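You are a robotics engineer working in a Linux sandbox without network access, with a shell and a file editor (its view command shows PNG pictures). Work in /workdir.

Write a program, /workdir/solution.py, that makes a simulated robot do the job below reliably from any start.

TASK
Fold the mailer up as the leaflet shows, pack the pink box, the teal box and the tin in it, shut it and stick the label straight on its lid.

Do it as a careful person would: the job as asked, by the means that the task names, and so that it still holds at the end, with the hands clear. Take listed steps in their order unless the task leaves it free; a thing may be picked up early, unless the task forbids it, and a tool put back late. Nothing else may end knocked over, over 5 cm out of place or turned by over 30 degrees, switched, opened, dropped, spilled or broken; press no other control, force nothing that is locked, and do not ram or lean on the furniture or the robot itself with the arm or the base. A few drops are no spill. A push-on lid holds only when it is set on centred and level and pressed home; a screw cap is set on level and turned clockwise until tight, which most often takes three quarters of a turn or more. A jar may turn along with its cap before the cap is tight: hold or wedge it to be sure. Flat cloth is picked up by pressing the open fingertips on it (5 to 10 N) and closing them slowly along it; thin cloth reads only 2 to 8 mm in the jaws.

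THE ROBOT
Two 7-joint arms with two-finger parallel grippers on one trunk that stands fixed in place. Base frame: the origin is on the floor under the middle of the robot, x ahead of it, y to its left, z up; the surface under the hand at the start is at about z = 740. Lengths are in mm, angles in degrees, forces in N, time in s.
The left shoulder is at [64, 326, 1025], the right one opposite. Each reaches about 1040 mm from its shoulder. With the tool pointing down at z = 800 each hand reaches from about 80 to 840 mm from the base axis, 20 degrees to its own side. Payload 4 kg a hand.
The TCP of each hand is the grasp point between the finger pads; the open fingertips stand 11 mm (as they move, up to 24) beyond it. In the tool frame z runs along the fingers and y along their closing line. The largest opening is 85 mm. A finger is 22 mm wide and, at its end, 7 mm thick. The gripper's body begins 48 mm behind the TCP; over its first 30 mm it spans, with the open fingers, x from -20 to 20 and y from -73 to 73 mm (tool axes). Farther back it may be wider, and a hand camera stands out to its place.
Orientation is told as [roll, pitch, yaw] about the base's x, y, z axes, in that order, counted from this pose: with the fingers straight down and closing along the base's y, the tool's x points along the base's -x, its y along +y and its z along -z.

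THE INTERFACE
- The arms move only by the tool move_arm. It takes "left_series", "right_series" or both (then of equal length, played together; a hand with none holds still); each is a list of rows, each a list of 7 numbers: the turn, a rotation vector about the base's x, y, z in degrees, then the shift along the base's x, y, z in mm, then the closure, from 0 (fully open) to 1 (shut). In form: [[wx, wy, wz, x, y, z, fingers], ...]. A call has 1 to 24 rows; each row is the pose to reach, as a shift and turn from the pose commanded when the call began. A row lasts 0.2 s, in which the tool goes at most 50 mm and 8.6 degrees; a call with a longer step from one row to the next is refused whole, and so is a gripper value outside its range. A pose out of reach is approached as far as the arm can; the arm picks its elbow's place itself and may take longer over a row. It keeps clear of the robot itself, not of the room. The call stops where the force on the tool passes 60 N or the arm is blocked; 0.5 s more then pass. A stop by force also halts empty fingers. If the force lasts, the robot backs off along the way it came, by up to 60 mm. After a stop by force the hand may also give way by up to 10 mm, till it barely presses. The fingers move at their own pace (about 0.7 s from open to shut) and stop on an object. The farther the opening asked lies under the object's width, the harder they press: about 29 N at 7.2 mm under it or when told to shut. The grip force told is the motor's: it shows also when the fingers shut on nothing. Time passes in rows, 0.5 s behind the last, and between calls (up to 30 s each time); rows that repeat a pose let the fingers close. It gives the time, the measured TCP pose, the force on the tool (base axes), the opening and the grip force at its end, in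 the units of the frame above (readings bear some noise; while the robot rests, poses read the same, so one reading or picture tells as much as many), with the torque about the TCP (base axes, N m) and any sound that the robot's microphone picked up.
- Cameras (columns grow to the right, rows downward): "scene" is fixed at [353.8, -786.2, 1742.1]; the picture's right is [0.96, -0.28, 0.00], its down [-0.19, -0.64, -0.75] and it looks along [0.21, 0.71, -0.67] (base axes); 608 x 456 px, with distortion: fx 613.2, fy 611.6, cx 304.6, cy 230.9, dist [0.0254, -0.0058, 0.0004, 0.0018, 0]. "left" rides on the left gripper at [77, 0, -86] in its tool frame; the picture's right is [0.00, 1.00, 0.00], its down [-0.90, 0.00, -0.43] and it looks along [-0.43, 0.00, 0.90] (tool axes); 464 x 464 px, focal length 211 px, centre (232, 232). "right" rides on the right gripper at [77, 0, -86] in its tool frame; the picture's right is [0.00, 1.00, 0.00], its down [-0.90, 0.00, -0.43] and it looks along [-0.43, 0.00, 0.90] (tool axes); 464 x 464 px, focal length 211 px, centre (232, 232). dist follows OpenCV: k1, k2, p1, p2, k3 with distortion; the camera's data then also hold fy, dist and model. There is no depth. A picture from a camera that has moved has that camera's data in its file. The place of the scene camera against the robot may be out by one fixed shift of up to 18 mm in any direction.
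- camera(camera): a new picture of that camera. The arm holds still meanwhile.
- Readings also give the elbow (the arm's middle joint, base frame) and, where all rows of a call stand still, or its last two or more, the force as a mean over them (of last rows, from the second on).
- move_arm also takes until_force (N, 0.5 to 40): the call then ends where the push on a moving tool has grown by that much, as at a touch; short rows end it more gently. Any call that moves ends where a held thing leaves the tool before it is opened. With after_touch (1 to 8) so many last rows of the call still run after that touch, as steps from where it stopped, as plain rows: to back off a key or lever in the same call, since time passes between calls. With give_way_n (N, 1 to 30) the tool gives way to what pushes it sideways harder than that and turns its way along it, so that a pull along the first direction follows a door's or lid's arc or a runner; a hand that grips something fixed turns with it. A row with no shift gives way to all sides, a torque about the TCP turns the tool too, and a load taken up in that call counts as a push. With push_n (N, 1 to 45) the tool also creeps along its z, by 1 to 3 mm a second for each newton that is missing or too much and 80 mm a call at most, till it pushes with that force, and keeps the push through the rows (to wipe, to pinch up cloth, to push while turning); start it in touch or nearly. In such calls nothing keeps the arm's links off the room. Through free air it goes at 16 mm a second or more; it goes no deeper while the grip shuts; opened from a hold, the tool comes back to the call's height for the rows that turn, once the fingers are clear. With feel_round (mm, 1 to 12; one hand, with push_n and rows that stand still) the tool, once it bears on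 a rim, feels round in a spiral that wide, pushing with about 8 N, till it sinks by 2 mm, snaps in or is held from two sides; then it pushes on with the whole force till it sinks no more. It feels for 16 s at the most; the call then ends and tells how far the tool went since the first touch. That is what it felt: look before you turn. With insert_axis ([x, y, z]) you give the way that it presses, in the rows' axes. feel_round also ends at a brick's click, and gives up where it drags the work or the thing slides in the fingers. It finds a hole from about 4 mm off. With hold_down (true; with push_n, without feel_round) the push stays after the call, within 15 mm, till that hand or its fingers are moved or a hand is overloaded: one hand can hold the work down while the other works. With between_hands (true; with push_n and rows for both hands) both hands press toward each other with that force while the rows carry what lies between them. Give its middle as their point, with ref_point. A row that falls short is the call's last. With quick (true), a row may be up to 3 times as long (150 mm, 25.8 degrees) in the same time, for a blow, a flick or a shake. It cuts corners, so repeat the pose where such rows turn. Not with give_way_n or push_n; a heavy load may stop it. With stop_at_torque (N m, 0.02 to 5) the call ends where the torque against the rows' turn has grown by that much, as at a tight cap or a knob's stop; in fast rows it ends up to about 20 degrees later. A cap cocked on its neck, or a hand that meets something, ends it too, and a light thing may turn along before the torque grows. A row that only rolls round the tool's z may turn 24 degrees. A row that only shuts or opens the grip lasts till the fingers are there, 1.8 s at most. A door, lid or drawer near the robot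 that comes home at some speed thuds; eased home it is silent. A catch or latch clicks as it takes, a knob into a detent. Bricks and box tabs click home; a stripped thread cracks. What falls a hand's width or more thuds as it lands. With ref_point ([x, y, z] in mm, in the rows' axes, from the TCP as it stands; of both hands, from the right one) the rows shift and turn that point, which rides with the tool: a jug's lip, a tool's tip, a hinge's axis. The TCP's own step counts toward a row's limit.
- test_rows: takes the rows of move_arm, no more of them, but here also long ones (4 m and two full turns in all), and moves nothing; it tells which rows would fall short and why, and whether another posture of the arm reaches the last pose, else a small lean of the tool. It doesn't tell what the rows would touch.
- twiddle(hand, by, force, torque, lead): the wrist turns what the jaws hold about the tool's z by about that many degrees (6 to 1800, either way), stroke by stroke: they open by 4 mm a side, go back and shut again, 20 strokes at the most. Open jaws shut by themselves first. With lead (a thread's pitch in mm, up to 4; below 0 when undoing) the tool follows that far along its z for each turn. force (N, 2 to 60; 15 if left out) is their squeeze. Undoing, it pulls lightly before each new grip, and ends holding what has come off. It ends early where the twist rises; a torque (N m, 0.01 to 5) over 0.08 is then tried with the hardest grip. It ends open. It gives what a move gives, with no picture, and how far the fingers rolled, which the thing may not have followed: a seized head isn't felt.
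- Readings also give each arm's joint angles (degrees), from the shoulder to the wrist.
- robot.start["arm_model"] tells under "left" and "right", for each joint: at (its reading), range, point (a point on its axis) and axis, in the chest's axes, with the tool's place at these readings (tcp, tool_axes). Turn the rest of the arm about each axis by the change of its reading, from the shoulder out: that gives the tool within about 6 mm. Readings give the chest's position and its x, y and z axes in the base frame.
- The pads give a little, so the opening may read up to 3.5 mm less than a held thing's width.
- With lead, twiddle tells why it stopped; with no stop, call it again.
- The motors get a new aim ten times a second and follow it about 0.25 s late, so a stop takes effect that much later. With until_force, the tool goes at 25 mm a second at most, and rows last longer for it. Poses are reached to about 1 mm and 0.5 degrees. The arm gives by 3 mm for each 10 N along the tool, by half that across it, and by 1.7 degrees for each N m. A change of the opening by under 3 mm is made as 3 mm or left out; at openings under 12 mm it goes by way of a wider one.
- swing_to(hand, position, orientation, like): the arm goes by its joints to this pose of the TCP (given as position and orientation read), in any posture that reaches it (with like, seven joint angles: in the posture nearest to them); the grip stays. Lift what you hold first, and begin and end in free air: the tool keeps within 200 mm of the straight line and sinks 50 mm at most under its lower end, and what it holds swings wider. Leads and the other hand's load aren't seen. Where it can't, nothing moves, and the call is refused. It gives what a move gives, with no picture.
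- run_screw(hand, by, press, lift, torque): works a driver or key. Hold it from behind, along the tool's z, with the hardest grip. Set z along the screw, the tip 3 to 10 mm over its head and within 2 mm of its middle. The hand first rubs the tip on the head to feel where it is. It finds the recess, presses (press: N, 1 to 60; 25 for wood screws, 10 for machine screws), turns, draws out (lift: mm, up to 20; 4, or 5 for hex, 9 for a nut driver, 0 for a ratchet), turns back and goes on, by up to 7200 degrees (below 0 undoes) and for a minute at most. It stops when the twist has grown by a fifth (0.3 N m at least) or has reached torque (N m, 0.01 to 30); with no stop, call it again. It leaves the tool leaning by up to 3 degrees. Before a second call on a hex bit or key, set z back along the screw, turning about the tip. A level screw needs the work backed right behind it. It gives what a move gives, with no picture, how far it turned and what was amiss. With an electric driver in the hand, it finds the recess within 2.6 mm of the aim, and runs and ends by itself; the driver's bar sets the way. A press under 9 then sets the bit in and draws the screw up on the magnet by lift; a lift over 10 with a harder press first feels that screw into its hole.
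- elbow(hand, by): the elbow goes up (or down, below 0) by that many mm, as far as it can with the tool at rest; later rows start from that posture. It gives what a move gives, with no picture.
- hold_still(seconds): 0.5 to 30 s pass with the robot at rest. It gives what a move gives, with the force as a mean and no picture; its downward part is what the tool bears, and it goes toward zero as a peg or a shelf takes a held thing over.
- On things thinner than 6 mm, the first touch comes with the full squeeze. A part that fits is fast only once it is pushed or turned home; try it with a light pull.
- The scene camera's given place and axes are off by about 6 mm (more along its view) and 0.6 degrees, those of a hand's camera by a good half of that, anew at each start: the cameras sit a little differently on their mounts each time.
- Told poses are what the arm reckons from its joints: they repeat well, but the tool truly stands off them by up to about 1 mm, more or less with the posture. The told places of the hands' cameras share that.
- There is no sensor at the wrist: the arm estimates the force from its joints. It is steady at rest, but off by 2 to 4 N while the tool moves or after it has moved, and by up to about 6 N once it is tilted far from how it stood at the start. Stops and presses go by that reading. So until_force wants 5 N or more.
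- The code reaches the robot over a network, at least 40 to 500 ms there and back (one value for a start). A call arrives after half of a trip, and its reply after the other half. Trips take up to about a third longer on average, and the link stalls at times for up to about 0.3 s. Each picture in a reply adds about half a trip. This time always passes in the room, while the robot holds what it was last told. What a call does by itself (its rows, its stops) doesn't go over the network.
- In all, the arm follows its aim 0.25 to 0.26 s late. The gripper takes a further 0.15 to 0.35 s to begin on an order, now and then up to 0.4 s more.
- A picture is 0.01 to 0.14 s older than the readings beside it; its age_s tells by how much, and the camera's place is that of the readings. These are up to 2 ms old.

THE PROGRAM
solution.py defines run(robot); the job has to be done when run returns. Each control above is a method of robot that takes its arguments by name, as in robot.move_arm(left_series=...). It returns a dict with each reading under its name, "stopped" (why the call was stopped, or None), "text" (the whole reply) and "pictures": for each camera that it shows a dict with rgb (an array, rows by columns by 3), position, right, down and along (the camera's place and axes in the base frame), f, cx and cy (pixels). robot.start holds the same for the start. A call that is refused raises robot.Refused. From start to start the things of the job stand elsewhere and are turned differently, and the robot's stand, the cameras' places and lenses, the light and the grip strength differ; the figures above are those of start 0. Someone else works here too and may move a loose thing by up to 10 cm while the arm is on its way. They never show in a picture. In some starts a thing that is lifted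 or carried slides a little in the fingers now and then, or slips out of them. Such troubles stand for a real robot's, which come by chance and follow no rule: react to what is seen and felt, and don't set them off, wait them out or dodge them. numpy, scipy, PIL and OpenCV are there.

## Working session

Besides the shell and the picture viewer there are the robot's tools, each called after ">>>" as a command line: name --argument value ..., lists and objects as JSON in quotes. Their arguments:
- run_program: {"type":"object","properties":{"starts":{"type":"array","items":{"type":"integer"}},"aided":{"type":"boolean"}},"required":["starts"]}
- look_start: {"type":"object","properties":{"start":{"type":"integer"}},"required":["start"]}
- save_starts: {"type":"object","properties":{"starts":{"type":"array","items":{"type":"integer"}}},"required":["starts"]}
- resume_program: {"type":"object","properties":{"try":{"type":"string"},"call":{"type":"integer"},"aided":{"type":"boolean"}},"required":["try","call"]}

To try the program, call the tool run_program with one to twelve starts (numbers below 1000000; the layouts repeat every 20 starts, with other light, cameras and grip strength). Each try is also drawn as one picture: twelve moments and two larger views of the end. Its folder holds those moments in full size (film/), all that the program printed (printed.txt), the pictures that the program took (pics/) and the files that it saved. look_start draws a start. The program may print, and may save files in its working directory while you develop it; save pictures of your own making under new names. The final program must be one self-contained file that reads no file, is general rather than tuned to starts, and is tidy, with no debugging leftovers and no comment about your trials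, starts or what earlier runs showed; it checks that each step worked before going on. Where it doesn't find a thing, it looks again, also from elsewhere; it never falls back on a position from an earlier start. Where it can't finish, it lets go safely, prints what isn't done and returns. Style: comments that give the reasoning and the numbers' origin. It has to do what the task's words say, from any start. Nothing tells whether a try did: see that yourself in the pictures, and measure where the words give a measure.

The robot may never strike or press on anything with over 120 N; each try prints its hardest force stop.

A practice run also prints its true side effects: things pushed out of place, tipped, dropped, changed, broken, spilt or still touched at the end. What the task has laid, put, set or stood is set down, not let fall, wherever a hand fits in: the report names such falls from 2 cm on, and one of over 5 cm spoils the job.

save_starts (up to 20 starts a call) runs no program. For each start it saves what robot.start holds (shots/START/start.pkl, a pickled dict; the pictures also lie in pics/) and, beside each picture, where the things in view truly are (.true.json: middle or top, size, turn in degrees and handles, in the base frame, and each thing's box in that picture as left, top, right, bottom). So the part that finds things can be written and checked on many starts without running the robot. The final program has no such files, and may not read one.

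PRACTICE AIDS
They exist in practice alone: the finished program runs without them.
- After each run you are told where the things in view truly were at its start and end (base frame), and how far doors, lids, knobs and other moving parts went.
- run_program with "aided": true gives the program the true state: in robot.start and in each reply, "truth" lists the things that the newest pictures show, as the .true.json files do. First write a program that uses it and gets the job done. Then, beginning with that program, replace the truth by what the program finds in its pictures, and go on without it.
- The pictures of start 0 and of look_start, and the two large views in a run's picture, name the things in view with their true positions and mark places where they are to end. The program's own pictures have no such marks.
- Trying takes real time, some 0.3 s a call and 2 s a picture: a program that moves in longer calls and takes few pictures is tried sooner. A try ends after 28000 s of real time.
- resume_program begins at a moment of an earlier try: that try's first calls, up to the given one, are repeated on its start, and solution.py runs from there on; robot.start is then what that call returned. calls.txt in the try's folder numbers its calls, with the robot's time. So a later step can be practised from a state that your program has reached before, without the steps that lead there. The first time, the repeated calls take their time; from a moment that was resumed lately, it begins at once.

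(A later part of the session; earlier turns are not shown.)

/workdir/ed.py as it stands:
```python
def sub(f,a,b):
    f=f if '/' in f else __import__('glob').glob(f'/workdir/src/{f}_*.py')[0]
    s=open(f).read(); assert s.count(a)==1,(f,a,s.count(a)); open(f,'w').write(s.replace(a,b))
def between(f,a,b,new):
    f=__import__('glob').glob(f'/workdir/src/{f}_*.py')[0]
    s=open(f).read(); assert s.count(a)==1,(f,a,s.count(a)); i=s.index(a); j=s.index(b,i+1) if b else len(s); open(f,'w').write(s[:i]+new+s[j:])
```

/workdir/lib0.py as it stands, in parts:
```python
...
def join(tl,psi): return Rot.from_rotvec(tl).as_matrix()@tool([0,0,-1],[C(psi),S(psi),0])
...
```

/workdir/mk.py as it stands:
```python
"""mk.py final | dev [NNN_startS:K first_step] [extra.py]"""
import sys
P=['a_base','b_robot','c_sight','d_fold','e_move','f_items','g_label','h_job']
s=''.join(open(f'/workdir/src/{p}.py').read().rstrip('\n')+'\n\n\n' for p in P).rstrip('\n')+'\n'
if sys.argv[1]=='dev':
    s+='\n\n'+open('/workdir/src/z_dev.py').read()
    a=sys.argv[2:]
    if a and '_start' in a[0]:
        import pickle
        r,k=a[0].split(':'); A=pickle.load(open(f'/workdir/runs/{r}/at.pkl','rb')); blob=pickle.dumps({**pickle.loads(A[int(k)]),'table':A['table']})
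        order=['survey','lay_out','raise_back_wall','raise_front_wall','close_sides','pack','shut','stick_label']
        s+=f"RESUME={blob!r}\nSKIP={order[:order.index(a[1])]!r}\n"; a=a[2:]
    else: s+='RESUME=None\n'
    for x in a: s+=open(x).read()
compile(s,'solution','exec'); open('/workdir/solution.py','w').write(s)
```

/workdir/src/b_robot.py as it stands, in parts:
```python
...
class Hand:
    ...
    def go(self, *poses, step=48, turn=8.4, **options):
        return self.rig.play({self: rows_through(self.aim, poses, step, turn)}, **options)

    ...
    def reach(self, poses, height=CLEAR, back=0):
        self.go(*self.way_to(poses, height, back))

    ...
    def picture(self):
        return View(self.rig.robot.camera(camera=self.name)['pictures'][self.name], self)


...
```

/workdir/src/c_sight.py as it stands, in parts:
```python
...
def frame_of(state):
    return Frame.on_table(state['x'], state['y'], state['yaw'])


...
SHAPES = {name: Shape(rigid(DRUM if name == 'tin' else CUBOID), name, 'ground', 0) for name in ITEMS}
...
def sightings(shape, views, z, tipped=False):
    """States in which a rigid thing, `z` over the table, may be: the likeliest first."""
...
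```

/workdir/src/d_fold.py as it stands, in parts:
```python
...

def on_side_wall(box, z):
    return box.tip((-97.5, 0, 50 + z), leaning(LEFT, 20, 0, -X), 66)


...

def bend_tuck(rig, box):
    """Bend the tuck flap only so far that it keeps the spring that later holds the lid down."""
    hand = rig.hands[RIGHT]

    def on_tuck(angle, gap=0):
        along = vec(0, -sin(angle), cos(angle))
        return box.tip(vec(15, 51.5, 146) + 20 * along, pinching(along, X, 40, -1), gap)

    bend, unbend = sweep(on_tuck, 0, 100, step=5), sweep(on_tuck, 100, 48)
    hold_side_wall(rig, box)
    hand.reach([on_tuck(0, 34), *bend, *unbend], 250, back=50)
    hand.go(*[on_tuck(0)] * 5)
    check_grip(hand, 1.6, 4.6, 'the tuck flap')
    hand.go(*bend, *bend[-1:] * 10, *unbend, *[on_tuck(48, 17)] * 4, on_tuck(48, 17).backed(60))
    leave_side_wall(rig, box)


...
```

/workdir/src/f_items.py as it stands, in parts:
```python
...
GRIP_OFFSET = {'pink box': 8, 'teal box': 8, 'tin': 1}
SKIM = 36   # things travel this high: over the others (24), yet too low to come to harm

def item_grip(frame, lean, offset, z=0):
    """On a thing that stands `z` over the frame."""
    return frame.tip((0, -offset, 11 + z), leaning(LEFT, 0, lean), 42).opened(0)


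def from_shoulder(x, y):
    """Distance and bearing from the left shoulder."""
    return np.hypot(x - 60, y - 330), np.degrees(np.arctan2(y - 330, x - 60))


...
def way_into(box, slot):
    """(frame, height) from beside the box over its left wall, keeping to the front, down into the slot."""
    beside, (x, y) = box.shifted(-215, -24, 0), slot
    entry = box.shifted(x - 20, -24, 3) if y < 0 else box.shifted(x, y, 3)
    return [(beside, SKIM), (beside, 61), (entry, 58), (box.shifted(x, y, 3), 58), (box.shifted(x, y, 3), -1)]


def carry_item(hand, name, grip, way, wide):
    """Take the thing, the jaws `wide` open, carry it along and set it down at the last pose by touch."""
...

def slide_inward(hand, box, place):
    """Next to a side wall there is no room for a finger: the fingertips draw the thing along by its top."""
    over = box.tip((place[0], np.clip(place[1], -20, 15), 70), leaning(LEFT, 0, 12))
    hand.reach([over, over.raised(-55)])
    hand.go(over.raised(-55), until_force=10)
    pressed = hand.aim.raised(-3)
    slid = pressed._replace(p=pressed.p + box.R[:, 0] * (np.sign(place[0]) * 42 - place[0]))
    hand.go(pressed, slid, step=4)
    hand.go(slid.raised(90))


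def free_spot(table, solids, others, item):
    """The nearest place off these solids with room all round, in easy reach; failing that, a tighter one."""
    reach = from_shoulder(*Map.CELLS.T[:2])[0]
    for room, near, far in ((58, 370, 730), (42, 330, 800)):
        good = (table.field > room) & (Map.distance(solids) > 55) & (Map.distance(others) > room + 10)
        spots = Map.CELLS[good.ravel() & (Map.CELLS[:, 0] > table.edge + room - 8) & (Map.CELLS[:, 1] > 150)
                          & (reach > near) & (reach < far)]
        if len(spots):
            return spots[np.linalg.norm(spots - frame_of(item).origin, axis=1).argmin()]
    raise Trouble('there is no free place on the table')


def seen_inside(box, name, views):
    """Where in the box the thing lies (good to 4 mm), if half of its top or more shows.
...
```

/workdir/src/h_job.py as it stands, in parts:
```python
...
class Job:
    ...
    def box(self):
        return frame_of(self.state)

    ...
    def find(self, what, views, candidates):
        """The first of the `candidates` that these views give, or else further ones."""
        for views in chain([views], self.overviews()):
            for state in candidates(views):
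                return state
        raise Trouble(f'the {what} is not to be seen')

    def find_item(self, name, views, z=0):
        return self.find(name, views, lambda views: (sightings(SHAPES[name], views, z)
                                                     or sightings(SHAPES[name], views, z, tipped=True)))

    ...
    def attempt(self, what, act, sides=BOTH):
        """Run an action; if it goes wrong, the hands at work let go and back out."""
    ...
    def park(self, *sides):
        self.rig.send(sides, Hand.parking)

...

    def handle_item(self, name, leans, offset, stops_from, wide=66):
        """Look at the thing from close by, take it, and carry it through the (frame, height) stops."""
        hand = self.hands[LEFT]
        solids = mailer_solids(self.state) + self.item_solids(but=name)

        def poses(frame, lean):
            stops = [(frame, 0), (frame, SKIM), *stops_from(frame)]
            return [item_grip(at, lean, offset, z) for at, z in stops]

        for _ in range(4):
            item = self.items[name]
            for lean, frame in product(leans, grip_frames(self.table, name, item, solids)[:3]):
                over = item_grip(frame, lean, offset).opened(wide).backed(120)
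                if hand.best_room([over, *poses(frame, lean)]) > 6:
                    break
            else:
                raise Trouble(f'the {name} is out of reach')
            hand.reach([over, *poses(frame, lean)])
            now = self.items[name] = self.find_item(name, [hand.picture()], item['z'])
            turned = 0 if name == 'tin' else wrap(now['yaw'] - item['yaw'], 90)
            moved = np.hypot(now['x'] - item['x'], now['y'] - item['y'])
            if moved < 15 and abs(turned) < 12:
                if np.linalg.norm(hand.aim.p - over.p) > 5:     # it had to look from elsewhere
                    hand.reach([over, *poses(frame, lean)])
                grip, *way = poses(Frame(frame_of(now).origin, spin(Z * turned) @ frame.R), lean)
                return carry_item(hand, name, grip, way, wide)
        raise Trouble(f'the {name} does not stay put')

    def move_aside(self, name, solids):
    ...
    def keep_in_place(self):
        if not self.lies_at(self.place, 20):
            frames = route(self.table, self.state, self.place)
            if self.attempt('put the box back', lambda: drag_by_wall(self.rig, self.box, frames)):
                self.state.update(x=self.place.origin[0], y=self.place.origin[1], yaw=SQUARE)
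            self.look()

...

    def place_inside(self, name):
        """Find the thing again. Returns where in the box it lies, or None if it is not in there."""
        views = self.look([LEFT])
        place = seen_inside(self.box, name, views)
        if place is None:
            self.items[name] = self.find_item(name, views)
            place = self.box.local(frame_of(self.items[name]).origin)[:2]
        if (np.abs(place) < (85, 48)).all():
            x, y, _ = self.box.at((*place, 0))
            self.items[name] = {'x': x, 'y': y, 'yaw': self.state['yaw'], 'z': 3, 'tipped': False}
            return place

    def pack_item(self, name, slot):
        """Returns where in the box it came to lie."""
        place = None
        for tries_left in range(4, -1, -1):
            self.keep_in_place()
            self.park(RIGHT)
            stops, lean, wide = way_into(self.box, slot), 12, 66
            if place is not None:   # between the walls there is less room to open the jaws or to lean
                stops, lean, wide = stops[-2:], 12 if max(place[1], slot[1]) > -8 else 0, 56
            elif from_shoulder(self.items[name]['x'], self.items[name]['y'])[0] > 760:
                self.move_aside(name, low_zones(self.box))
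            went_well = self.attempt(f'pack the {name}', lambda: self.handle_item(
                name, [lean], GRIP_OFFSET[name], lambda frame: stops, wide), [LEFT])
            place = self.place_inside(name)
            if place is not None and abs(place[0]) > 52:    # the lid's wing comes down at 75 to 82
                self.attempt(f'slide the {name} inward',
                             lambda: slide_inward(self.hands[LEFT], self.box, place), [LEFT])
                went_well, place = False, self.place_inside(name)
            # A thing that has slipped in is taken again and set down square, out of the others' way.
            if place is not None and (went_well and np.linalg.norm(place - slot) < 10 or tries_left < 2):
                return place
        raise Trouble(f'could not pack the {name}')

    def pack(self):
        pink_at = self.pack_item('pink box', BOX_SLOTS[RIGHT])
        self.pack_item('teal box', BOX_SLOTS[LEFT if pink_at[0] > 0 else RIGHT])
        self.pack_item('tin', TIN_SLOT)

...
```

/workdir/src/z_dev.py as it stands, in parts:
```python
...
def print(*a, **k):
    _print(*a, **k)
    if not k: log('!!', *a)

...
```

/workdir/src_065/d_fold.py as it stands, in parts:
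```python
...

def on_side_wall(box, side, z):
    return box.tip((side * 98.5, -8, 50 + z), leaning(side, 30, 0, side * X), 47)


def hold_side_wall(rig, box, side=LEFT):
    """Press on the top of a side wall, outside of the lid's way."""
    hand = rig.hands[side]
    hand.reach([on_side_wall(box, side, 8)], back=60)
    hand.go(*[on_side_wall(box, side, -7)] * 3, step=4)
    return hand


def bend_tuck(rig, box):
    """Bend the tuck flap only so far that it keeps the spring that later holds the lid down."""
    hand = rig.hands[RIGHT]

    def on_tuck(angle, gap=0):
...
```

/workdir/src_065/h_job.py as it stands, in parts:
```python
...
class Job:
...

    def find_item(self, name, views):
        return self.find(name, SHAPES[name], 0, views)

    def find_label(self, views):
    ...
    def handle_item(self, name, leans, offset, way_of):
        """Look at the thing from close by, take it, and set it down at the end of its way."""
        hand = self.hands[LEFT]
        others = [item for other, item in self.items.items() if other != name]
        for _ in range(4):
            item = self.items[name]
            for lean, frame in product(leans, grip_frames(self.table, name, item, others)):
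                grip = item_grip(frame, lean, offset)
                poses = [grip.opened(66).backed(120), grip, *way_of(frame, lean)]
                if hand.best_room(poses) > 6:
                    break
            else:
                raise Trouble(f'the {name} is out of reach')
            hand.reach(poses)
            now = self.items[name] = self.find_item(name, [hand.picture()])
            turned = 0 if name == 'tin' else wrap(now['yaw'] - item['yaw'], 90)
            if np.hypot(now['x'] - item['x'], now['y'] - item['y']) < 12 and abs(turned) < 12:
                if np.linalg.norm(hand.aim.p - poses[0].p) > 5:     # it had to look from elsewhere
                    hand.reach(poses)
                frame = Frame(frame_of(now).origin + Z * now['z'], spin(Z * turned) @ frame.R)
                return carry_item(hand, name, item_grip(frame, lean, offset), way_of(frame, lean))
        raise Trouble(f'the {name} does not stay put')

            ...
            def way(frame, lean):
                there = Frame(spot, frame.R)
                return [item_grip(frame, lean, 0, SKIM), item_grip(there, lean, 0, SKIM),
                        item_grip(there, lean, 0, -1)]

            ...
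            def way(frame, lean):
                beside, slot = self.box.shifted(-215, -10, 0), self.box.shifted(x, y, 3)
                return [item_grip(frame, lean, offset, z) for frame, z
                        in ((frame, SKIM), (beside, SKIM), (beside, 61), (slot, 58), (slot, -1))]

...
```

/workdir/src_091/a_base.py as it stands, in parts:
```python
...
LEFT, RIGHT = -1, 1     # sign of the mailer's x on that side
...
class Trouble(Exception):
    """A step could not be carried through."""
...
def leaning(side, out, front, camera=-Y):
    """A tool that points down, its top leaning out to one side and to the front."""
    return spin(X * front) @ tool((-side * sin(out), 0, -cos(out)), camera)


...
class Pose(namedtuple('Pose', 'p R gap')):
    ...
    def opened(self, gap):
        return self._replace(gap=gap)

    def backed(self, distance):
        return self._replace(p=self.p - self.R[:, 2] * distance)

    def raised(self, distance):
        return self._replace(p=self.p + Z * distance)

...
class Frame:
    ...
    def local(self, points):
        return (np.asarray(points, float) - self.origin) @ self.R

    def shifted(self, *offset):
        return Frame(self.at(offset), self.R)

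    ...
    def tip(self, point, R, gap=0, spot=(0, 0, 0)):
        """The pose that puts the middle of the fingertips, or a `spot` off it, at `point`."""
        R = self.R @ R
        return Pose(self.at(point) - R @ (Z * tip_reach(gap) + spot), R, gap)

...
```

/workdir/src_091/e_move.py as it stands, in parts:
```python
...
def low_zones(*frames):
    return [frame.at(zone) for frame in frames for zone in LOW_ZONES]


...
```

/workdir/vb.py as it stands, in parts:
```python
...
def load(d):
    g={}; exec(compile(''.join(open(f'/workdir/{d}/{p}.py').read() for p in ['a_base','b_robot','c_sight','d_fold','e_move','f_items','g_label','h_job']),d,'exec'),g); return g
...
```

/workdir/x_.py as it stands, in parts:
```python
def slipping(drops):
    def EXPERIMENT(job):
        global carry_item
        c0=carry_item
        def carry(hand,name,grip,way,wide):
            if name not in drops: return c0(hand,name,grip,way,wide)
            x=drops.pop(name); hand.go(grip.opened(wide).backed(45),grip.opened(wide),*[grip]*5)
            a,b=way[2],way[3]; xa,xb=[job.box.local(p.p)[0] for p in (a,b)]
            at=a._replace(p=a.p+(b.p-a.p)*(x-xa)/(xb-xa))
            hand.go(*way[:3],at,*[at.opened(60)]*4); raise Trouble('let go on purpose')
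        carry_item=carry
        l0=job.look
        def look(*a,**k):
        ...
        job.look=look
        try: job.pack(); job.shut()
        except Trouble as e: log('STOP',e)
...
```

>>> resume_program --try "102_start325" --call 198 --aided true

```text
start 325: the program ran to its end; ended at 790 s after 74 calls; force stops 0; side effects: none; picture: runs/103_start325/film.png
truly, at the start (base frame, mm): mailer middle [597.0, 107.0, 741.0], turned -145.0 degrees; pink box middle [592.0, 330.0, 752.0], turned -145.0 degrees; mailer inside top [599.0, 104.0, 743.0], turned -145.0 degrees; teal box middle [666.0, 384.0, 752.0], turned -28.0 degrees; tin middle [482.0, 245.0, 750.0], turned 82.0 degrees; label middle [529.0, -360.0, 816.0], turned -113.0 degrees; clear hood middle [533.0, 535.0, 768.0], turned -90.0 degrees; rose gold name plate middle [683.0, 462.0, 760.0], turned -90.0 degrees; mailer right inner wall middle [456.0, 7.0, 741.0], turned to 0.0 degrees (shut 90.0, open 0.0); mailer right wall top middle [478.0, 23.0, 741.0], turned to 0.0 degrees (shut 90.0, open 0.0); mailer right back ear middle [548.0, -16.0, 741.0], turned to 0.0 degrees (shut 90.0, open 0.0); white gold name plate middle [683.0, 510.0, 760.0], turned -90.0 degrees; mailer right outer wall middle [501.0, 39.0, 741.0], turned to -0.0 degrees (shut 90.0, open 0.0); slotted strip middle [683.0, 510.0, 747.0], turned -90.0 degrees; mailer right lid wing middle [601.0, -70.0, 741.0], turned to 0.0 degrees (shut 90.0, open 0.0); yellow gold name plate middle [683.0, 558.0, 760.0], turned -90.0 degrees
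truly, at the end (base frame, mm): mailer middle [586.0, 44.0, 791.0], turned -116.0 degrees; mailer inside top [587.0, 44.0, 787.0], turned -116.0 degrees; teal box middle [666.0, 384.0, 752.0], turned -28.0 degrees; tin middle [479.0, 355.0, 750.0], turned 82.0 degrees; label middle [529.0, -360.0, 816.0], turned -113.0 degrees; mailer front wall middle [607.0, 34.0, 841.0], turned to 89.6 degrees (shut 90.0, open 0.0); mailer left front ear middle [646.0, 115.0, 820.0], turned to 89.4 degrees (shut 90.0, open 0.0); mailer left inner wall middle [646.0, 111.0, 791.0], turned to 87.9 degrees (shut 90.0, open 0.0); mailer left outer wall middle [649.0, 118.0, 791.0], turned to 89.4 degrees (shut 90.0, open 0.0); label feeder middle [577.0, -381.0, 777.0], turned -113.0 degrees; mailer right outer wall middle [567.0, -51.0, 791.0], turned to 89.4 degrees (shut 90.0, open 0.0); mailer back wall middle [608.0, 33.0, 741.0], turned to 89.4 degrees (shut 90.0, open 0.0); mailer left lid wing middle [717.0, 91.0, 742.0], turned to 0.6 degrees (shut 90.0, open 0.0); mailer lid middle [673.0, 2.0, 742.0], turned to 0.3 degrees (shut 90.0, open 0.0); mailer right lid wing middle [630.0, -88.0, 742.0], turned to 0.3 degrees (shut 90.0, open 0.0); mailer tuck flap middle [735.0, -28.0, 746.0], turned to 11.8 degrees (shut 90.0, open 0.0)
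truly, parts that move: mailer right inner wall turns from 90 (shut) to 0 (open) degrees: 0 at the start, 0 to 108.6 on the way, 87.4 at the end; mailer right wall top turns from 90 (shut) to 0 (open) degrees: 0 at the start, 0 to 98.4 on the way, 91.8 at the end; mailer right back ear turns from 90 (shut) to 0 (open) degrees: 0 at the start, -76.3 to 144.7 on the way, 89.4 at the end; mailer right outer wall turns from 90 (shut) to 0 (open) degrees: -0 at the start, -0 to 90.5 on the way, 89.4 at the end; mailer right lid wing turns from 90 (shut) to 0 (open) degrees: 0 at the start, 0 to 0.5 on the way, 0.3 at the end; mailer right front ear turns from 90 (shut) to 0 (open) degrees: -0 at the start, -77.7 to 148.9 on the way, 89.4 at the end; mailer front wall turns from 90 (shut) to 0 (open) degrees: 0 at the start, -0.7 to 160.5 on the way, 89.6 at the end; mailer left front ear turns from 90 (shut) to 0 (open) degrees: -0 at the start, -77.8 to 146 on the way, 89.4 at the end
While trying to pack the pink box: let go on purpose
While trying to pack the pink box: a finger met something beside the pink box
While trying to pack the pink box: a finger met something beside the pink box
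```

```bash
cd /workdir && grep -v "stop #\|swing\|grip" runs/$(ls runs | tail -1)/log.txt | cut -c1-200
```

```text
== pack () #0 t=627
pack the pink box #1
  pink box #3 575,354,-146 err 0.2,0.5,-0.3
!! While trying to pack the pink box: let go on purpose
  look #10 t=650 q=0.84 568,21,-89 err 1.5,-1.1,0.4  fw=99(90)
      pink [-63.   2.  15.] yaw -179 tilt 0 teal [-362.  106.   12.] yaw -28 tilt 0 tin [-337.  -82.   10.] yaw 82 tilt 0
slide the pink box inward #10
  look #16 t=663 q=0.84 570,7,-88 err 1.6,-1.3,1.0  fw=99(90)
      pink [-63.   2.  15.] yaw -177 tilt 0 teal [-373.  114.   12.] yaw -28 tilt 0 tin [-354.  -74.   10.] yaw 82 tilt 0
pack the pink box #17
  pink box #19 570,69,-177 err 2.6,0.3,-1.7
!! While trying to pack the pink box: a finger met something beside the pink box
  look #26 t=679 q=0.83 571,4,-88 err 1.5,-0.6,0.8  fw=99(90)
      pink [-64.   2.  15.] yaw -177 tilt 0 teal [-376.  112.   12.] yaw -28 tilt 0 tin [-356.  -76.   10.] yaw 82 tilt 0
slide the pink box inward #26
  look #32 t=690 q=0.83 574,-10,-86 err 2.5,-0.6,0.9  fw=99(90)
      pink [-64.   2.  15.] yaw -175 tilt 0 teal [-385.  123.   12.] yaw -28 tilt 0 tin [-373.  -66.   10.] yaw 82 tilt 0
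put the box back #32
  look #41 t=710 q=0.83 565,21,-90 err 1.7,1.5,0.3 
      pink [-62.   2.  15.] yaw -179 tilt 0 teal [-361.  101.   12.] yaw -28 tilt 0 tin [-333.  -86.   10.] yaw 82 tilt 0
pack the pink box #42
  pink box #44 568,84,-179 err 2.0,0.4,-0.8
  pink box #46 570,84,-179 err 1.5,3.9,-4.6 tilt 6
  look #56 t=745 q=0.84 580,21,-93 err 2.2,-0.8,1.0  fw=99(89)
      pink [48.  5. 15.] yaw 90 tilt 0 teal [-366.   71.   12.] yaw -28 tilt 0 tin [-331. -115.   10.] yaw 82 tilt 0
pack the pink box #57
  pink box #61 586,-28,90 err -1.6,-6.1,-3.9 tilt 3
!! While trying to pack the pink box: a finger met something beside the pink box
STOP the mailer is not to be seen
end 74 788.9
```

View /workdir/runs/103_start325/film.png

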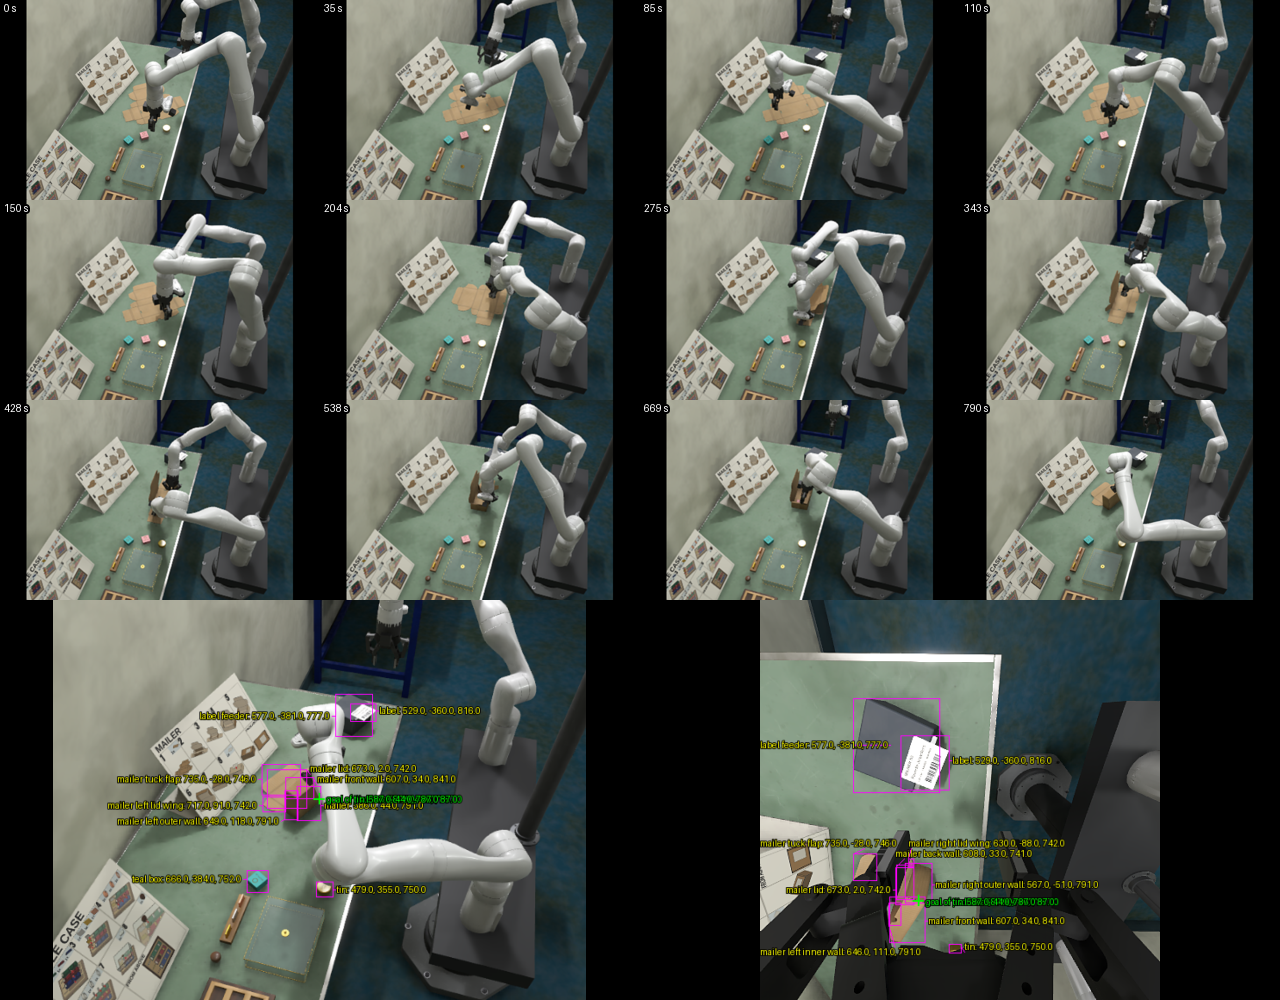

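```bash
cd /workdir && cat jf.py; python3 jf.py 103_start325 10 64 | cut -c1-200
```

```text
"""jf.py run a b: poses and forces per call"""
import pickle, numpy as np, sys
J=pickle.load(open(f'runs/{sys.argv[1]}/joints.pkl','rb'))
for n,name,tag,j,p,kw in J:
    if int(sys.argv[2])<=n<=int(sys.argv[3]):
        print(n,name[:4],tag[:14],'L',*np.round(p[0][0]).astype(int),np.round(p[0][2]).astype(int),p[0][3],'R',*np.round(p[1][0]).astype(int),np.round(p[1][2]).astype(int),p[1][3],''.join(k[0] for k in kw if 'series' in k), max([len(v) for k,v in kw.items() if 'series' in k] or [0]))
11 move slide the pink L 567 77 835 [ 1 -1 -1] 0.0 R 470 -360 1040 [1 2 0] 60.0 l 7
12 move slide the pink L 567 78 793 [ 0 -1  1] 0.0 R 470 -360 1040 [1 2 1] 60.0 l 2
13 move slide the pink L 568 63 792 [0 2 4] 0.0 R 470 -360 1040 [1 2 1] 60.0 l 5
14 move slide the pink L 567 62 879 [ 1 -1  1] 0.0 R 470 -360 1040 [0 2 1] 60.0 l 2
15 move slide the pink L 524 149 994 [-1  2  1] 60.0 R 470 -360 1040 [2 2 0] 60.0 l 6
17 move slide the pink L 524 149 994 [0 1 1] 60.0 R 470 -360 1040 [2 1 0] 60.0 r 1
18 move pack the pink  L 532 60 890 [2 0 0] 56.0 R 470 -360 1040 [0 2 0] 60.0 l 6
20 move pack the pink  L 550 68 816 [1 0 0] 56.0 R 470 -360 1040 [ 2  3 -2] 60.0 l 2
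21 move pack the pink  L 551 67 813 [ 0 -1  2] 56.0 R 470 -360 1040 [ 0  3 -1] 60.0 l 1
22 move pack the pink  L 552 68 812 [ 0  0 -1] 72.0 R 470 -360 1040 [ 0  3 -1] 60.0 l 5
23 move pack the pink  L 541 68 861 [ 2 -2 -1] 72.0 R 470 -360 1040 [ 0  3 -1] 60.0 l 3
24 move pack the pink  L 541 68 974 [ 1 -1 -1] 72.0 R 470 -360 1040 [0 4 0] 60.0 l 6
25 move pack the pink  L 527 137 994 [-1  2  0] 60.0 R 470 -360 1040 [1 1 1] 60.0 l 4
27 move slide the pink L 568 60 833 [ 0 -1  0] 0.0 R 470 -360 1040 [ 0  4 -1] 60.0 l 7
28 move slide the pink L 568 62 792 [ 1 -1  2] 0.0 R 470 -360 1040 [0 1 0] 60.0 l 2
29 move slide the pink L 570 47 792 [2 1 5] 0.0 R 470 -360 1040 [0 1 0] 60.0 l 5
30 move slide the pink L 568 47 879 [ 0  0 -1] 0.0 R 470 -360 1040 [2 3 0] 60.0 l 2
31 move slide the pink L 527 133 994 [0 1 0] 60.4 R 470 -360 1040 [1 2 0] 60.0 l 6
33 move put the box ba L 527 133 994 [-1  1  1] 60.8 R 470 -360 1040 [1 2 0] 60.0 r 1
34 swin put the box ba L 527 133 994 [-1  1  0] 60.8 R 437 -216 1070 [1 2 1] 60.0  0
35 move put the box ba L 527 133 994 [0 1 0] 60.8 R 531 -54 832 [-1  2  0] 30.0 r 8
36 move put the box ba L 527 133 994 [0 1 0] 60.8 R 531 -54 779 [0 3 2] 2.8 r 9
37 move put the box ba L 527 133 994 [0 1 0] 60.8 R 516 -20 780 [-2  2  1] 2.8 r 2
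38 move put the box ba L 527 133 994 [0 1 0] 60.8 R 515 -20 863 [ 0  4 -1] 26.0 r 10
39 move put the box ba L 520 150 995 [-1  1  0] 60.8 R 520 -109 995 [ 1  2 -1] 60.0 lr 7
42 move put the box ba L 520 149 995 [-1  0 -1] 60.8 R 470 -359 1040 [1 3 1] 60.0 r 6
43 move pack the pink  L 536 41 890 [0 0 0] 56.8 R 470 -359 1040 [0 1 1] 60.0 l 6
45 move pack the pink  L 575 44 903 [ 5  0 15] 58.4 R 470 -359 1040 [2 2 2] 60.0 l 10
47 move pack the pink  L 571 65 818 [ 0 -1  0] 56.8 R 470 -359 1040 [ 1  2 -1] 60.0 l 2
48 move pack the pink  L 570 74 776 [ 0 -2  5] 56.0 R 470 -359 1040 [ 1  2 -1] 60.0 l 1
49 move pack the pink  L 571 74 775 [ 1 -3  4] 41.2 R 470 -359 1040 [ 1  2 -1] 60.0 l 5
50 move pack the pink  L 573 -24 834 [0 0 0] 41.2 R 470 -359 1040 [0 2 1] 60.0 l 12
51 move pack the pink  L 573 -24 777 [1 1 2] 41.2 R 470 -359 1040 [0 2 1] 60.0 l 2
52 move pack the pink  L 573 -24 865 [1 0 0] 52.0 R 470 -359 1040 [-1  3  1] 60.0 l 10
53 move pack the pink  L 573 -24 1041 [ 1  0 -1] 52.0 R 470 -359 1040 [0 3 0] 60.0 l 4
54 swin pack the pink  L 551 140 1070 [-2  2 -1] 52.0 R 470 -359 1040 [0 2 2] 60.0  0
55 move pack the pink  L 522 152 995 [0 1 0] 60.0 R 470 -359 1040 [-1  2  1] 60.0 l 2
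57 move pack the pink  L 522 152 995 [0 1 0] 60.0 R 470 -359 1040 [-1  2  1] 60.0 r 1
58 move pack the pink  L 521 152 1040 [-2  0  0] 60.0 R 470 -359 1040 [0 1 0] 60.0 l 1
59 swin pack the pink  L 440 216 1070 [0 0 0] 60.0 R 470 -359 1040 [-1  1  0] 60.0  0
60 move pack the pink  L 590 6 904 [ 0  0 19] 57.2 R 470 -359 1040 [0 1 1] 60.0 l 8
62 move pack the pink  L 586 -13 817 [-2  1  0] 56.0 R 470 -359 1040 [ 0  2 -2] 60.0 l 2
63 move pack the pink  L 585 -17 803 [-2  1  3] 56.8 R 470 -359 1040 [-2  2 -1] 60.0 l 1
64 move pack the pink  L 585 -17 802 [-1  0  1] 72.8 R 470 -359 1040 [-1  2 -1] 60.0 l 5
```

```bash
cd /workdir && python3 - <<'EOF'
from ed import *
between('d','def on_side_wall(box, z):','def bend_tuck','''def on_side_wall(box, side, z):
    return box.tip((side * 97.5, 0, 50 + z), leaning(side, 20, 0, side * X), 66)


def hold_side_wall(rig, box, side=LEFT):
    """A hand presses on the top of its side wall, outside of the lid's way."""
    hand = rig.hands[side]
    hand.reach([on_side_wall(box, side, 8)], back=60)
    hand.go(*[on_side_wall(box, side, -15)] * 3, step=4)


def leave_side_wall(rig, box, side=LEFT):
    rig.hands[side].go(on_side_wall(box, side, 5), on_side_wall(box, side, 5).backed(90))


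''')
between('f','def slide_inward','def free_spot','''def slide_inward(rig, box, place):
    """Next to a side wall there is no room for a finger: the fingertips draw the thing along by its top."""
    side = RIGHT if place[0] > 0 else LEFT
    hand, over = rig.hands[side], box.tip((place[0], 0.7 * place[1], 70), leaning(side, 8, 12))
    hold_side_wall(rig, box, -side)
    hand.reach([over, over.raised(-55)])
    hand.go(over.raised(-55), until_force=10)
    pressed = hand.aim.raised(-5)
    slid = pressed._replace(p=pressed.p + box.R[:, 0] * (side * 34 - place[0]))
    hand.go(pressed, slid, step=4)
    hand.go(slid.raised(90))
    leave_side_wall(rig, box, -side)


def shift_inside(hand, box, name, place, slot):
    """Carry a thing from one place in the box to another; the jaws square it up as they close."""
    wide = min(70, 2 * (76 - abs(place[0])))    # the wall is at 85, the finger 7 thick
    grip, *way = [item_grip(box.shifted(*at, 3), 12, place[1] / 5, z)   # a little off the nearer long wall
                  for at, z in ((place, 0), (place, SKIM), (slot, SKIM), (slot, -1))]
    hand.reach([grip.opened(wide).backed(45), grip, *way])
    carry_item(hand, name, grip, way, wide)


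''')
between('h','    def place_inside(self, name):','    def pack(self):','''    def place_inside(self, name):
        """Find the thing again. Returns where in the box it lies, or None if it is not in there."""
        views = self.look([LEFT])
        place = seen_inside(self.box, name, views)
        if place is None:
            self.items[name] = self.find_item(name, views)
            place = self.box.local(frame_of(self.items[name]).origin)[:2]
        return place if (np.abs(place) < (85, 48)).all() else None

    def put_in_slot(self, name, place, slot):
        if place is not None:
            return shift_inside(self.hands[LEFT], self.box, name, place, slot)
        if from_shoulder(self.items[name]['x'], self.items[name]['y'])[0] > 760:
            self.move_aside(name, low_zones(self.box))
        self.handle_item(name, [12], GRIP_OFFSET[name], lambda frame: way_into(self.box, slot))

    def pack_item(self, name, slot):
        """Returns where in the box it came to lie. One that slips in is taken again and set down."""
        place = None
        for tries_left in range(7, -1, -1):
            self.keep_in_place()
            self.park(RIGHT)
            if place is not None and abs(place[0]) > 48:
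                self.attempt(f'slide the {name} inward', lambda: slide_inward(self.rig, self.box, place))
                set_down = False
            else:
                set_down = self.attempt(f'pack the {name}', lambda: self.put_in_slot(name, place, slot), [LEFT])
            place = self.place_inside(name)
            if place is not None and (set_down and np.linalg.norm(place - slot) < 10 or tries_left < 2):
                del self.items[name]
                return place
        raise Trouble(f'could not pack the {name}')

''')
sub('h',"def handle_item(self, name, leans, offset, stops_from, wide=66):","def handle_item(self, name, leans, offset, stops_from):")
sub('h',"opened(wide).backed(120)","opened(WIDE).backed(120)")
sub('h',"return carry_item(hand, name, grip, way, wide)","return carry_item(hand, name, grip, way, WIDE)")
sub('h',"self.find_item(name, [hand.picture()], item['z'])","self.find_item(name, [hand.picture()])")
sub('h','''    def find_item(self, name, views, z=0):
        return self.find(name, views, lambda views: (sightings(SHAPES[name], views, z)
                                                     or sightings(SHAPES[name], views, z, tipped=True)))''','''    def find_item(self, name, views):
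        return self.find(name, views, lambda views: (sightings(SHAPES[name], views, 0)
                                                     or sightings(SHAPES[name], views, 0, tipped=True)))''')
sub('f',"SKIM = 36   # things","WIDE = 66   # the jaws' opening: 11 mm to spare on either side of a thing\nSKIM = 36   # things")
sub('f',"min(70, 2 * (76","min(WIDE, 2 * (76")
EOF
python3 mk.py dev 102_start325:198 pack x_.py
```

```text
(no output)
```

>>> resume_program --try "102_start325" --call 198 --aided true

```text
start 325: the program ran to its end; ended at 794 s after 73 calls; force stops 0; side effects: none; picture: runs/104_start325/film.png
truly, at the start (base frame, mm): mailer middle [597.0, 107.0, 741.0], turned -145.0 degrees; pink box middle [592.0, 330.0, 752.0], turned -145.0 degrees; mailer inside top [599.0, 104.0, 743.0], turned -145.0 degrees; teal box middle [666.0, 384.0, 752.0], turned -28.0 degrees; tin middle [482.0, 245.0, 750.0], turned 82.0 degrees; label middle [529.0, -360.0, 816.0], turned -113.0 degrees; clear hood middle [533.0, 535.0, 768.0], turned -90.0 degrees; rose gold name plate middle [683.0, 462.0, 760.0], turned -90.0 degrees; mailer right inner wall middle [456.0, 7.0, 741.0], turned to 0.0 degrees (shut 90.0, open 0.0); mailer right wall top middle [478.0, 23.0, 741.0], turned to 0.0 degrees (shut 90.0, open 0.0); mailer right back ear middle [548.0, -16.0, 741.0], turned to 0.0 degrees (shut 90.0, open 0.0); white gold name plate middle [683.0, 510.0, 760.0], turned -90.0 degrees; mailer right outer wall middle [501.0, 39.0, 741.0], turned to -0.0 degrees (shut 90.0, open 0.0); slotted strip middle [683.0, 510.0, 747.0], turned -90.0 degrees; mailer right lid wing middle [601.0, -70.0, 741.0], turned to 0.0 degrees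 (shut 90.0, open 0.0); yellow gold name plate middle [683.0, 558.0, 760.0], turned -90.0 degrees
truly, at the end (base frame, mm): mailer middle [533.0, 41.0, 741.0], turned -88.0 degrees; pink box middle [562.0, -8.0, 755.0], turned -178.0 degrees; mailer inside top [537.0, 41.0, 743.0], turned -88.0 degrees; teal box middle [557.0, 102.0, 755.0], turned -88.0 degrees; tin middle [479.0, 355.0, 750.0], turned 82.0 degrees; label middle [529.0, -360.0, 816.0], turned -113.0 degrees; mailer tuck flap middle [535.0, 41.0, 890.0], turned to 50.4 degrees (shut 90.0, open 0.0); mailer left lid wing middle [564.0, 142.0, 837.0], turned to -0.0 degrees (shut 90.0, open 0.0); mailer right lid wing middle [572.0, -57.0, 837.0], turned to -0.7 degrees (shut 90.0, open 0.0); mailer lid middle [568.0, 42.0, 836.0], turned to 17.4 degrees (shut 90.0, open 0.0); mailer left wall top middle [529.0, 131.0, 790.0], turned to 91.5 degrees (shut 90.0, open 0.0); mailer right wall top middle [536.0, -49.0, 790.0], turned to 90.9 degrees (shut 90.0, open 0.0); mailer left outer wall middle [529.0, 134.0, 766.0], turned to 89.4 degrees (shut 90.0, open 0.0); mailer back wall middle [582.0, 43.0, 766.0], turned to 89.8 degrees (shut 90.0, open 0.0); mailer right outer wall middle [536.0, -53.0, 766.0], turned to 89.4 degrees (shut 90.0, open 0.0); mailer right inner wall middle [536.0, -45.0, 767.0], turned to 88.3 degrees (shut 90.0, open 0.0)
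truly, parts that move: mailer right inner wall turns from 90 (shut) to 0 (open) degrees: 0 at the start, 0 to 88.3 on the way, 88.3 at the end; mailer right wall top turns from 90 (shut) to 0 (open) degrees: 0 at the start, 0 to 91.3 on the way, 90.9 at the end; mailer right back ear turns from 90 (shut) to 0 (open) degrees: 0 at the start, 0 to 0 on the way, 0 at the end; mailer right outer wall turns from 90 (shut) to 0 (open) degrees: -0 at the start, -0 to 90.5 on the way, 89.4 at the end; mailer right lid wing turns from 90 (shut) to 0 (open) degrees: 0 at the start, -1.9 to 0.3 on the way, -0.7 at the end; mailer tuck flap turns from 90 (shut) to 0 (open) degrees: 0.1 at the start, 0.1 to 57.5 on the way, 50.4 at the end; mailer left lid wing turns from 90 (shut) to 0 (open) degrees: -0 at the start, -0 to -0 on the way, -0 at the end; mailer left wall top turns from 90 (shut) to 0 (open) degrees: 91.7 at the start, 91.5 to 91.7 on the way, 91.5 at the end
While trying to pack the pink box: let go on purpose
While trying to pack the teal box: let go on purpose
```

```bash
cd /workdir && grep -v "stop #\|swing\|grip" runs/$(ls runs | tail -1)/log.txt | cut -c1-200
```

```text
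== pack () #0 t=627
pack the pink box #1
  pink box #3 575,354,-146 err 0.5,0.4,0.2
!! While trying to pack the pink box: let go on purpose
  look #10 t=651 q=0.83 568,21,-89 err 1.6,-1.1,0.5  fw=99(90)
      pink [-62.   2.  15.] yaw 179 tilt 0 teal [-361.  106.   12.] yaw -28 tilt 0 tin [-337.  -82.   10.] yaw 82 tilt 0
slide the pink box inward #11
  look #22 t=676 q=0.83 582,26,-87 err 1.8,0.1,0.2  fw=99(90)
      pink [-36.  -3.  15.] yaw -176 tilt 0 teal [-353.  102.   12.] yaw -28 tilt 0 tin [-334.  -87.   10.] yaw 82 tilt 0
pack the pink box #23
  look #32 t=699 q=0.82 583,24,-87 err 2.2,-0.9,0.8  fw=99(90)
      pink [44. 20. 15.] yaw -176 tilt 0 teal [-355.  105.   12.] yaw -28 tilt 0 tin [-338.  -84.   10.] yaw 82 tilt 0
put the box back #32
  look #39 t=716 q=0.83 566,23,-90 err 1.5,0.8,0.2 
      pink [47. 21. 15.] yaw -180 tilt 0 teal [-360.  100.   12.] yaw -28 tilt 0 tin [-331.  -87.   10.] yaw 82 tilt 0
pack the teal box #40
  teal box #42 666,384,-28 err 0.8,1.1,-0.5
!! While trying to pack the teal box: let go on purpose
  look #49 t=740 q=0.83 566,23,-90 err 2.1,-1.5,0.8  fw=99(90)
      pink [45. 20. 15.] yaw -180 tilt 0 teal [-63.  14.  15.] yaw -89 tilt 0 tin [-335.  -84.   10.] yaw 82 tilt 0
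slide the teal box inward #50
  look #59 t=761 q=0.65 533,41,-88 err 1.6,-0.9,0.5  fw=99(90) l=2(17) tf=-2(50)
      pink [49. 25. 15.] yaw -178 tilt 0 teal [-61.  25.  15.] yaw -88 tilt 0 tin [-317.  -42.   10.] yaw 82 tilt 0
STOP the teal box is not to be seen
end 73 793.0
```

```bash
cd /workdir && cat > jf2.py <<'EOF'
import pickle, numpy as np, sys
J=pickle.load(open(f'runs/{sys.argv[1]}/joints.pkl','rb'))
for n,name,tag,j,p,kw in J:
    if int(sys.argv[2])<=n<=int(sys.argv[3]):
        s=''.join(k[0] for k in kw if 'series' in k) or kw.get('hand','l')[0]
        print(n,name[:4],s,*[f"{'LR'[i]} {np.round(p[i][0]).astype(int)} o{np.round(p[i][1]).astype(int)} F{np.round(p[i][2]).astype(int)} g{p[i][3]:.0f} j{np.round(j[i]).astype(int)}" for i in (0,1) if 'lr'[i] in s])
EOF
python3 jf2.py 104_start325 9 20 | tr -s ' '; python3 jf2.py 104_start325 47 58| tr -s ' '
```

```text
9 move l L [524 151 996] o[-29 -20 6] F[-1 1 0] g60 j[-46 47 -91 110 55 43 117]
11 move r R [ 470 -360 1040] o[0 0 1] F[0 1 1] g60 j[ -52 42 -89 89 -139 -90 -36]
12 move r R [ 470 -360 1040] o[0 0 1] F[0 1 1] g60 j[ -52 42 -89 89 -139 -90 -36]
13 swin r R [ 440 -174 1070] o[ 0 -20 92] F[0 4 2] g60 j[ -40 52 -107 92 -139 -85 29]
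14 move r R [572 -84 814] o[ 0 -20 91] F[0 2 3] g66 j[ -19 74 -80 85 -117 -64 30]
15 move r R [573 -82 803] o[ 0 -21 91] F[-2 0 21] g68 j[ -19 76 -80 86 -115 -63 30]
16 move l L [565 80 834] o[ -8 -12 2] F[0 0 0] g0 j[ -8 56 -62 94 66 53 104]
17 move l L [565 80 793] o[ -8 -12 2] F[0 1 2] g0 j[ -7 60 -59 96 71 50 101]
18 move l L [567 57 793] o[ -8 -12 2] F[-1 1 7] g0 j[ -4 60 -59 93 70 51 100]
19 move l L [566 57 877] o[ -8 -12 2] F[ 1 0 -2] g0 j[ -6 54 -66 90 61 60 107]
20 move r R [ 574 -114 894] o[ 0 -20 91] F[1 3 0] g66 j[ -22 68 -86 82 -123 -72 35]
47 move l L [560 86 975] o[ 0 -12 0] F[ 1 0 -1] g76 j[ -5 47 -69 80 54 77 114]
48 move l L [523 154 995] o[-29 -20 5] F[-1 1 0] g60 j[-47 47 -90 110 54 42 119]
50 move r R [ 472 -360 1039] o[ 0 0 90] F[-1 2 0] g60 j[ -50 50 -100 89 -130 -98 45]
51 move r R [571 -82 813] o[ 0 -20 91] F[0 3 1] g66 j[ -19 74 -80 86 -116 -64 29]
52 move r R [570 -82 790] o[ 0 -20 91] F[1 3 3] g66 j[ -19 76 -79 87 -114 -62 28]
53 move l L [573 82 834] o[ -8 -12 1] F[0 0 1] g0 j[ -9 57 -62 93 65 54 107]
54 move l L [577 82 792] o[ -8 -12 1] F[1 1 2] g0 j[ -7 60 -58 95 69 49 104]
55 move l L [578 61 788] o[ -8 -12 1] F[0 4 4] g0 j[ -4 60 -57 92 69 49 102]
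56 move l L [578 60 877] o[ -8 -13 1] F[ 0 -1 0] g0 j[ -6 54 -64 88 60 58 110]
57 move r R [ 570 -113 896] o[ 0 -20 91] F[0 2 0] g66 j[ -23 68 -86 84 -122 -72 33]
58 move l L [523 151 994] o[-29 -20 5] F[-1 0 1] g60 j[-46 46 -89 110 53 41 119]
```

```bash
cd /workdir && ls && wc -l src/*.py && cat mk.py
```

```text
L.py
dry.py
e1.py
ed.py
exp
exp2
fake.py
fake2.py
final_086.py
final_091.py
fix
jf.py
jf2.py
kin0.py
lay.py
lib0.py
lp.py
mk.py
mkx.py
mont.py
mp.py
pics
runs
shots
sm.py
solution.py
sp.py
src
src_053
src_060
src_065
src_074
src_078
src_081
src_085
src_086
src_090
src_091
start0
t1.py
t10.py
t11.py
t12.py
t13.py
t14.py
t15.py
t16.py
t17.py
t18.py
t19.py
t2.py
t20.py
t21.py
t22.py
t23.py
t24.py
t25.py
t26.py
t27.py
t28.py
t29.py
t3.py
t30.py
t31.py
t32.py
t33.py
t34.py
t35.py
t36.py
t4.py
t5.py
t6.py
t7.py
t8.py
t9.py
t_search.py
v
vb.py
vis0.py
vt.py
x1.py
x_.py
x_cw.py
x_cw2.py
x_cw3.py
x_cw4.py
x_head.py
x_hold.py
x_j.py
x_lay.py
x_peel.py
x_peel2.py
x_peel3.py
x_roll.py
x_s1.py
x_shut.py
x_slip.py
  188 src/a_base.py
  251 src/b_robot.py
  379 src/c_sight.py
  353 src/d_fold.py
  119 src/e_move.py
  112 src/f_items.py
  142 src/g_label.py
  357 src/h_job.py
  123 src/z_dev.py
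   42 src/z_tools.py
 2066 total
"""mk.py final | dev [NNN_startS:K first_step] [extra.py]"""
import sys
P=['a_base','b_robot','c_sight','d_fold','e_move','f_items','g_label','h_job']
s=''.join(open(f'/workdir/src/{p}.py').read().rstrip('\n')+'\n\n\n' for p in P).rstrip('\n')+'\n'
if sys.argv[1]=='dev':
    s+='\n\n'+open('/workdir/src/z_dev.py').read()
    a=sys.argv[2:]
    if a and '_start' in a[0]:
        import pickle
        r,k=a[0].split(':'); A=pickle.load(open(f'/workdir/runs/{r}/at.pkl','rb')); blob=pickle.dumps({**pickle.loads(A[int(k)]),'table':A['table']})
        order=['survey','lay_out','raise_back_wall','raise_front_wall','close_sides','pack','shut','stick_label']
        s+=f"RESUME={blob!r}\nSKIP={order[:order.index(a[1])]!r}\n"; a=a[2:]
    else: s+='RESUME=None\n'
    for x in a: s+=open(x).read()
compile(s,'solution','exec'); open('/workdir/solution.py','w').write(s)
```

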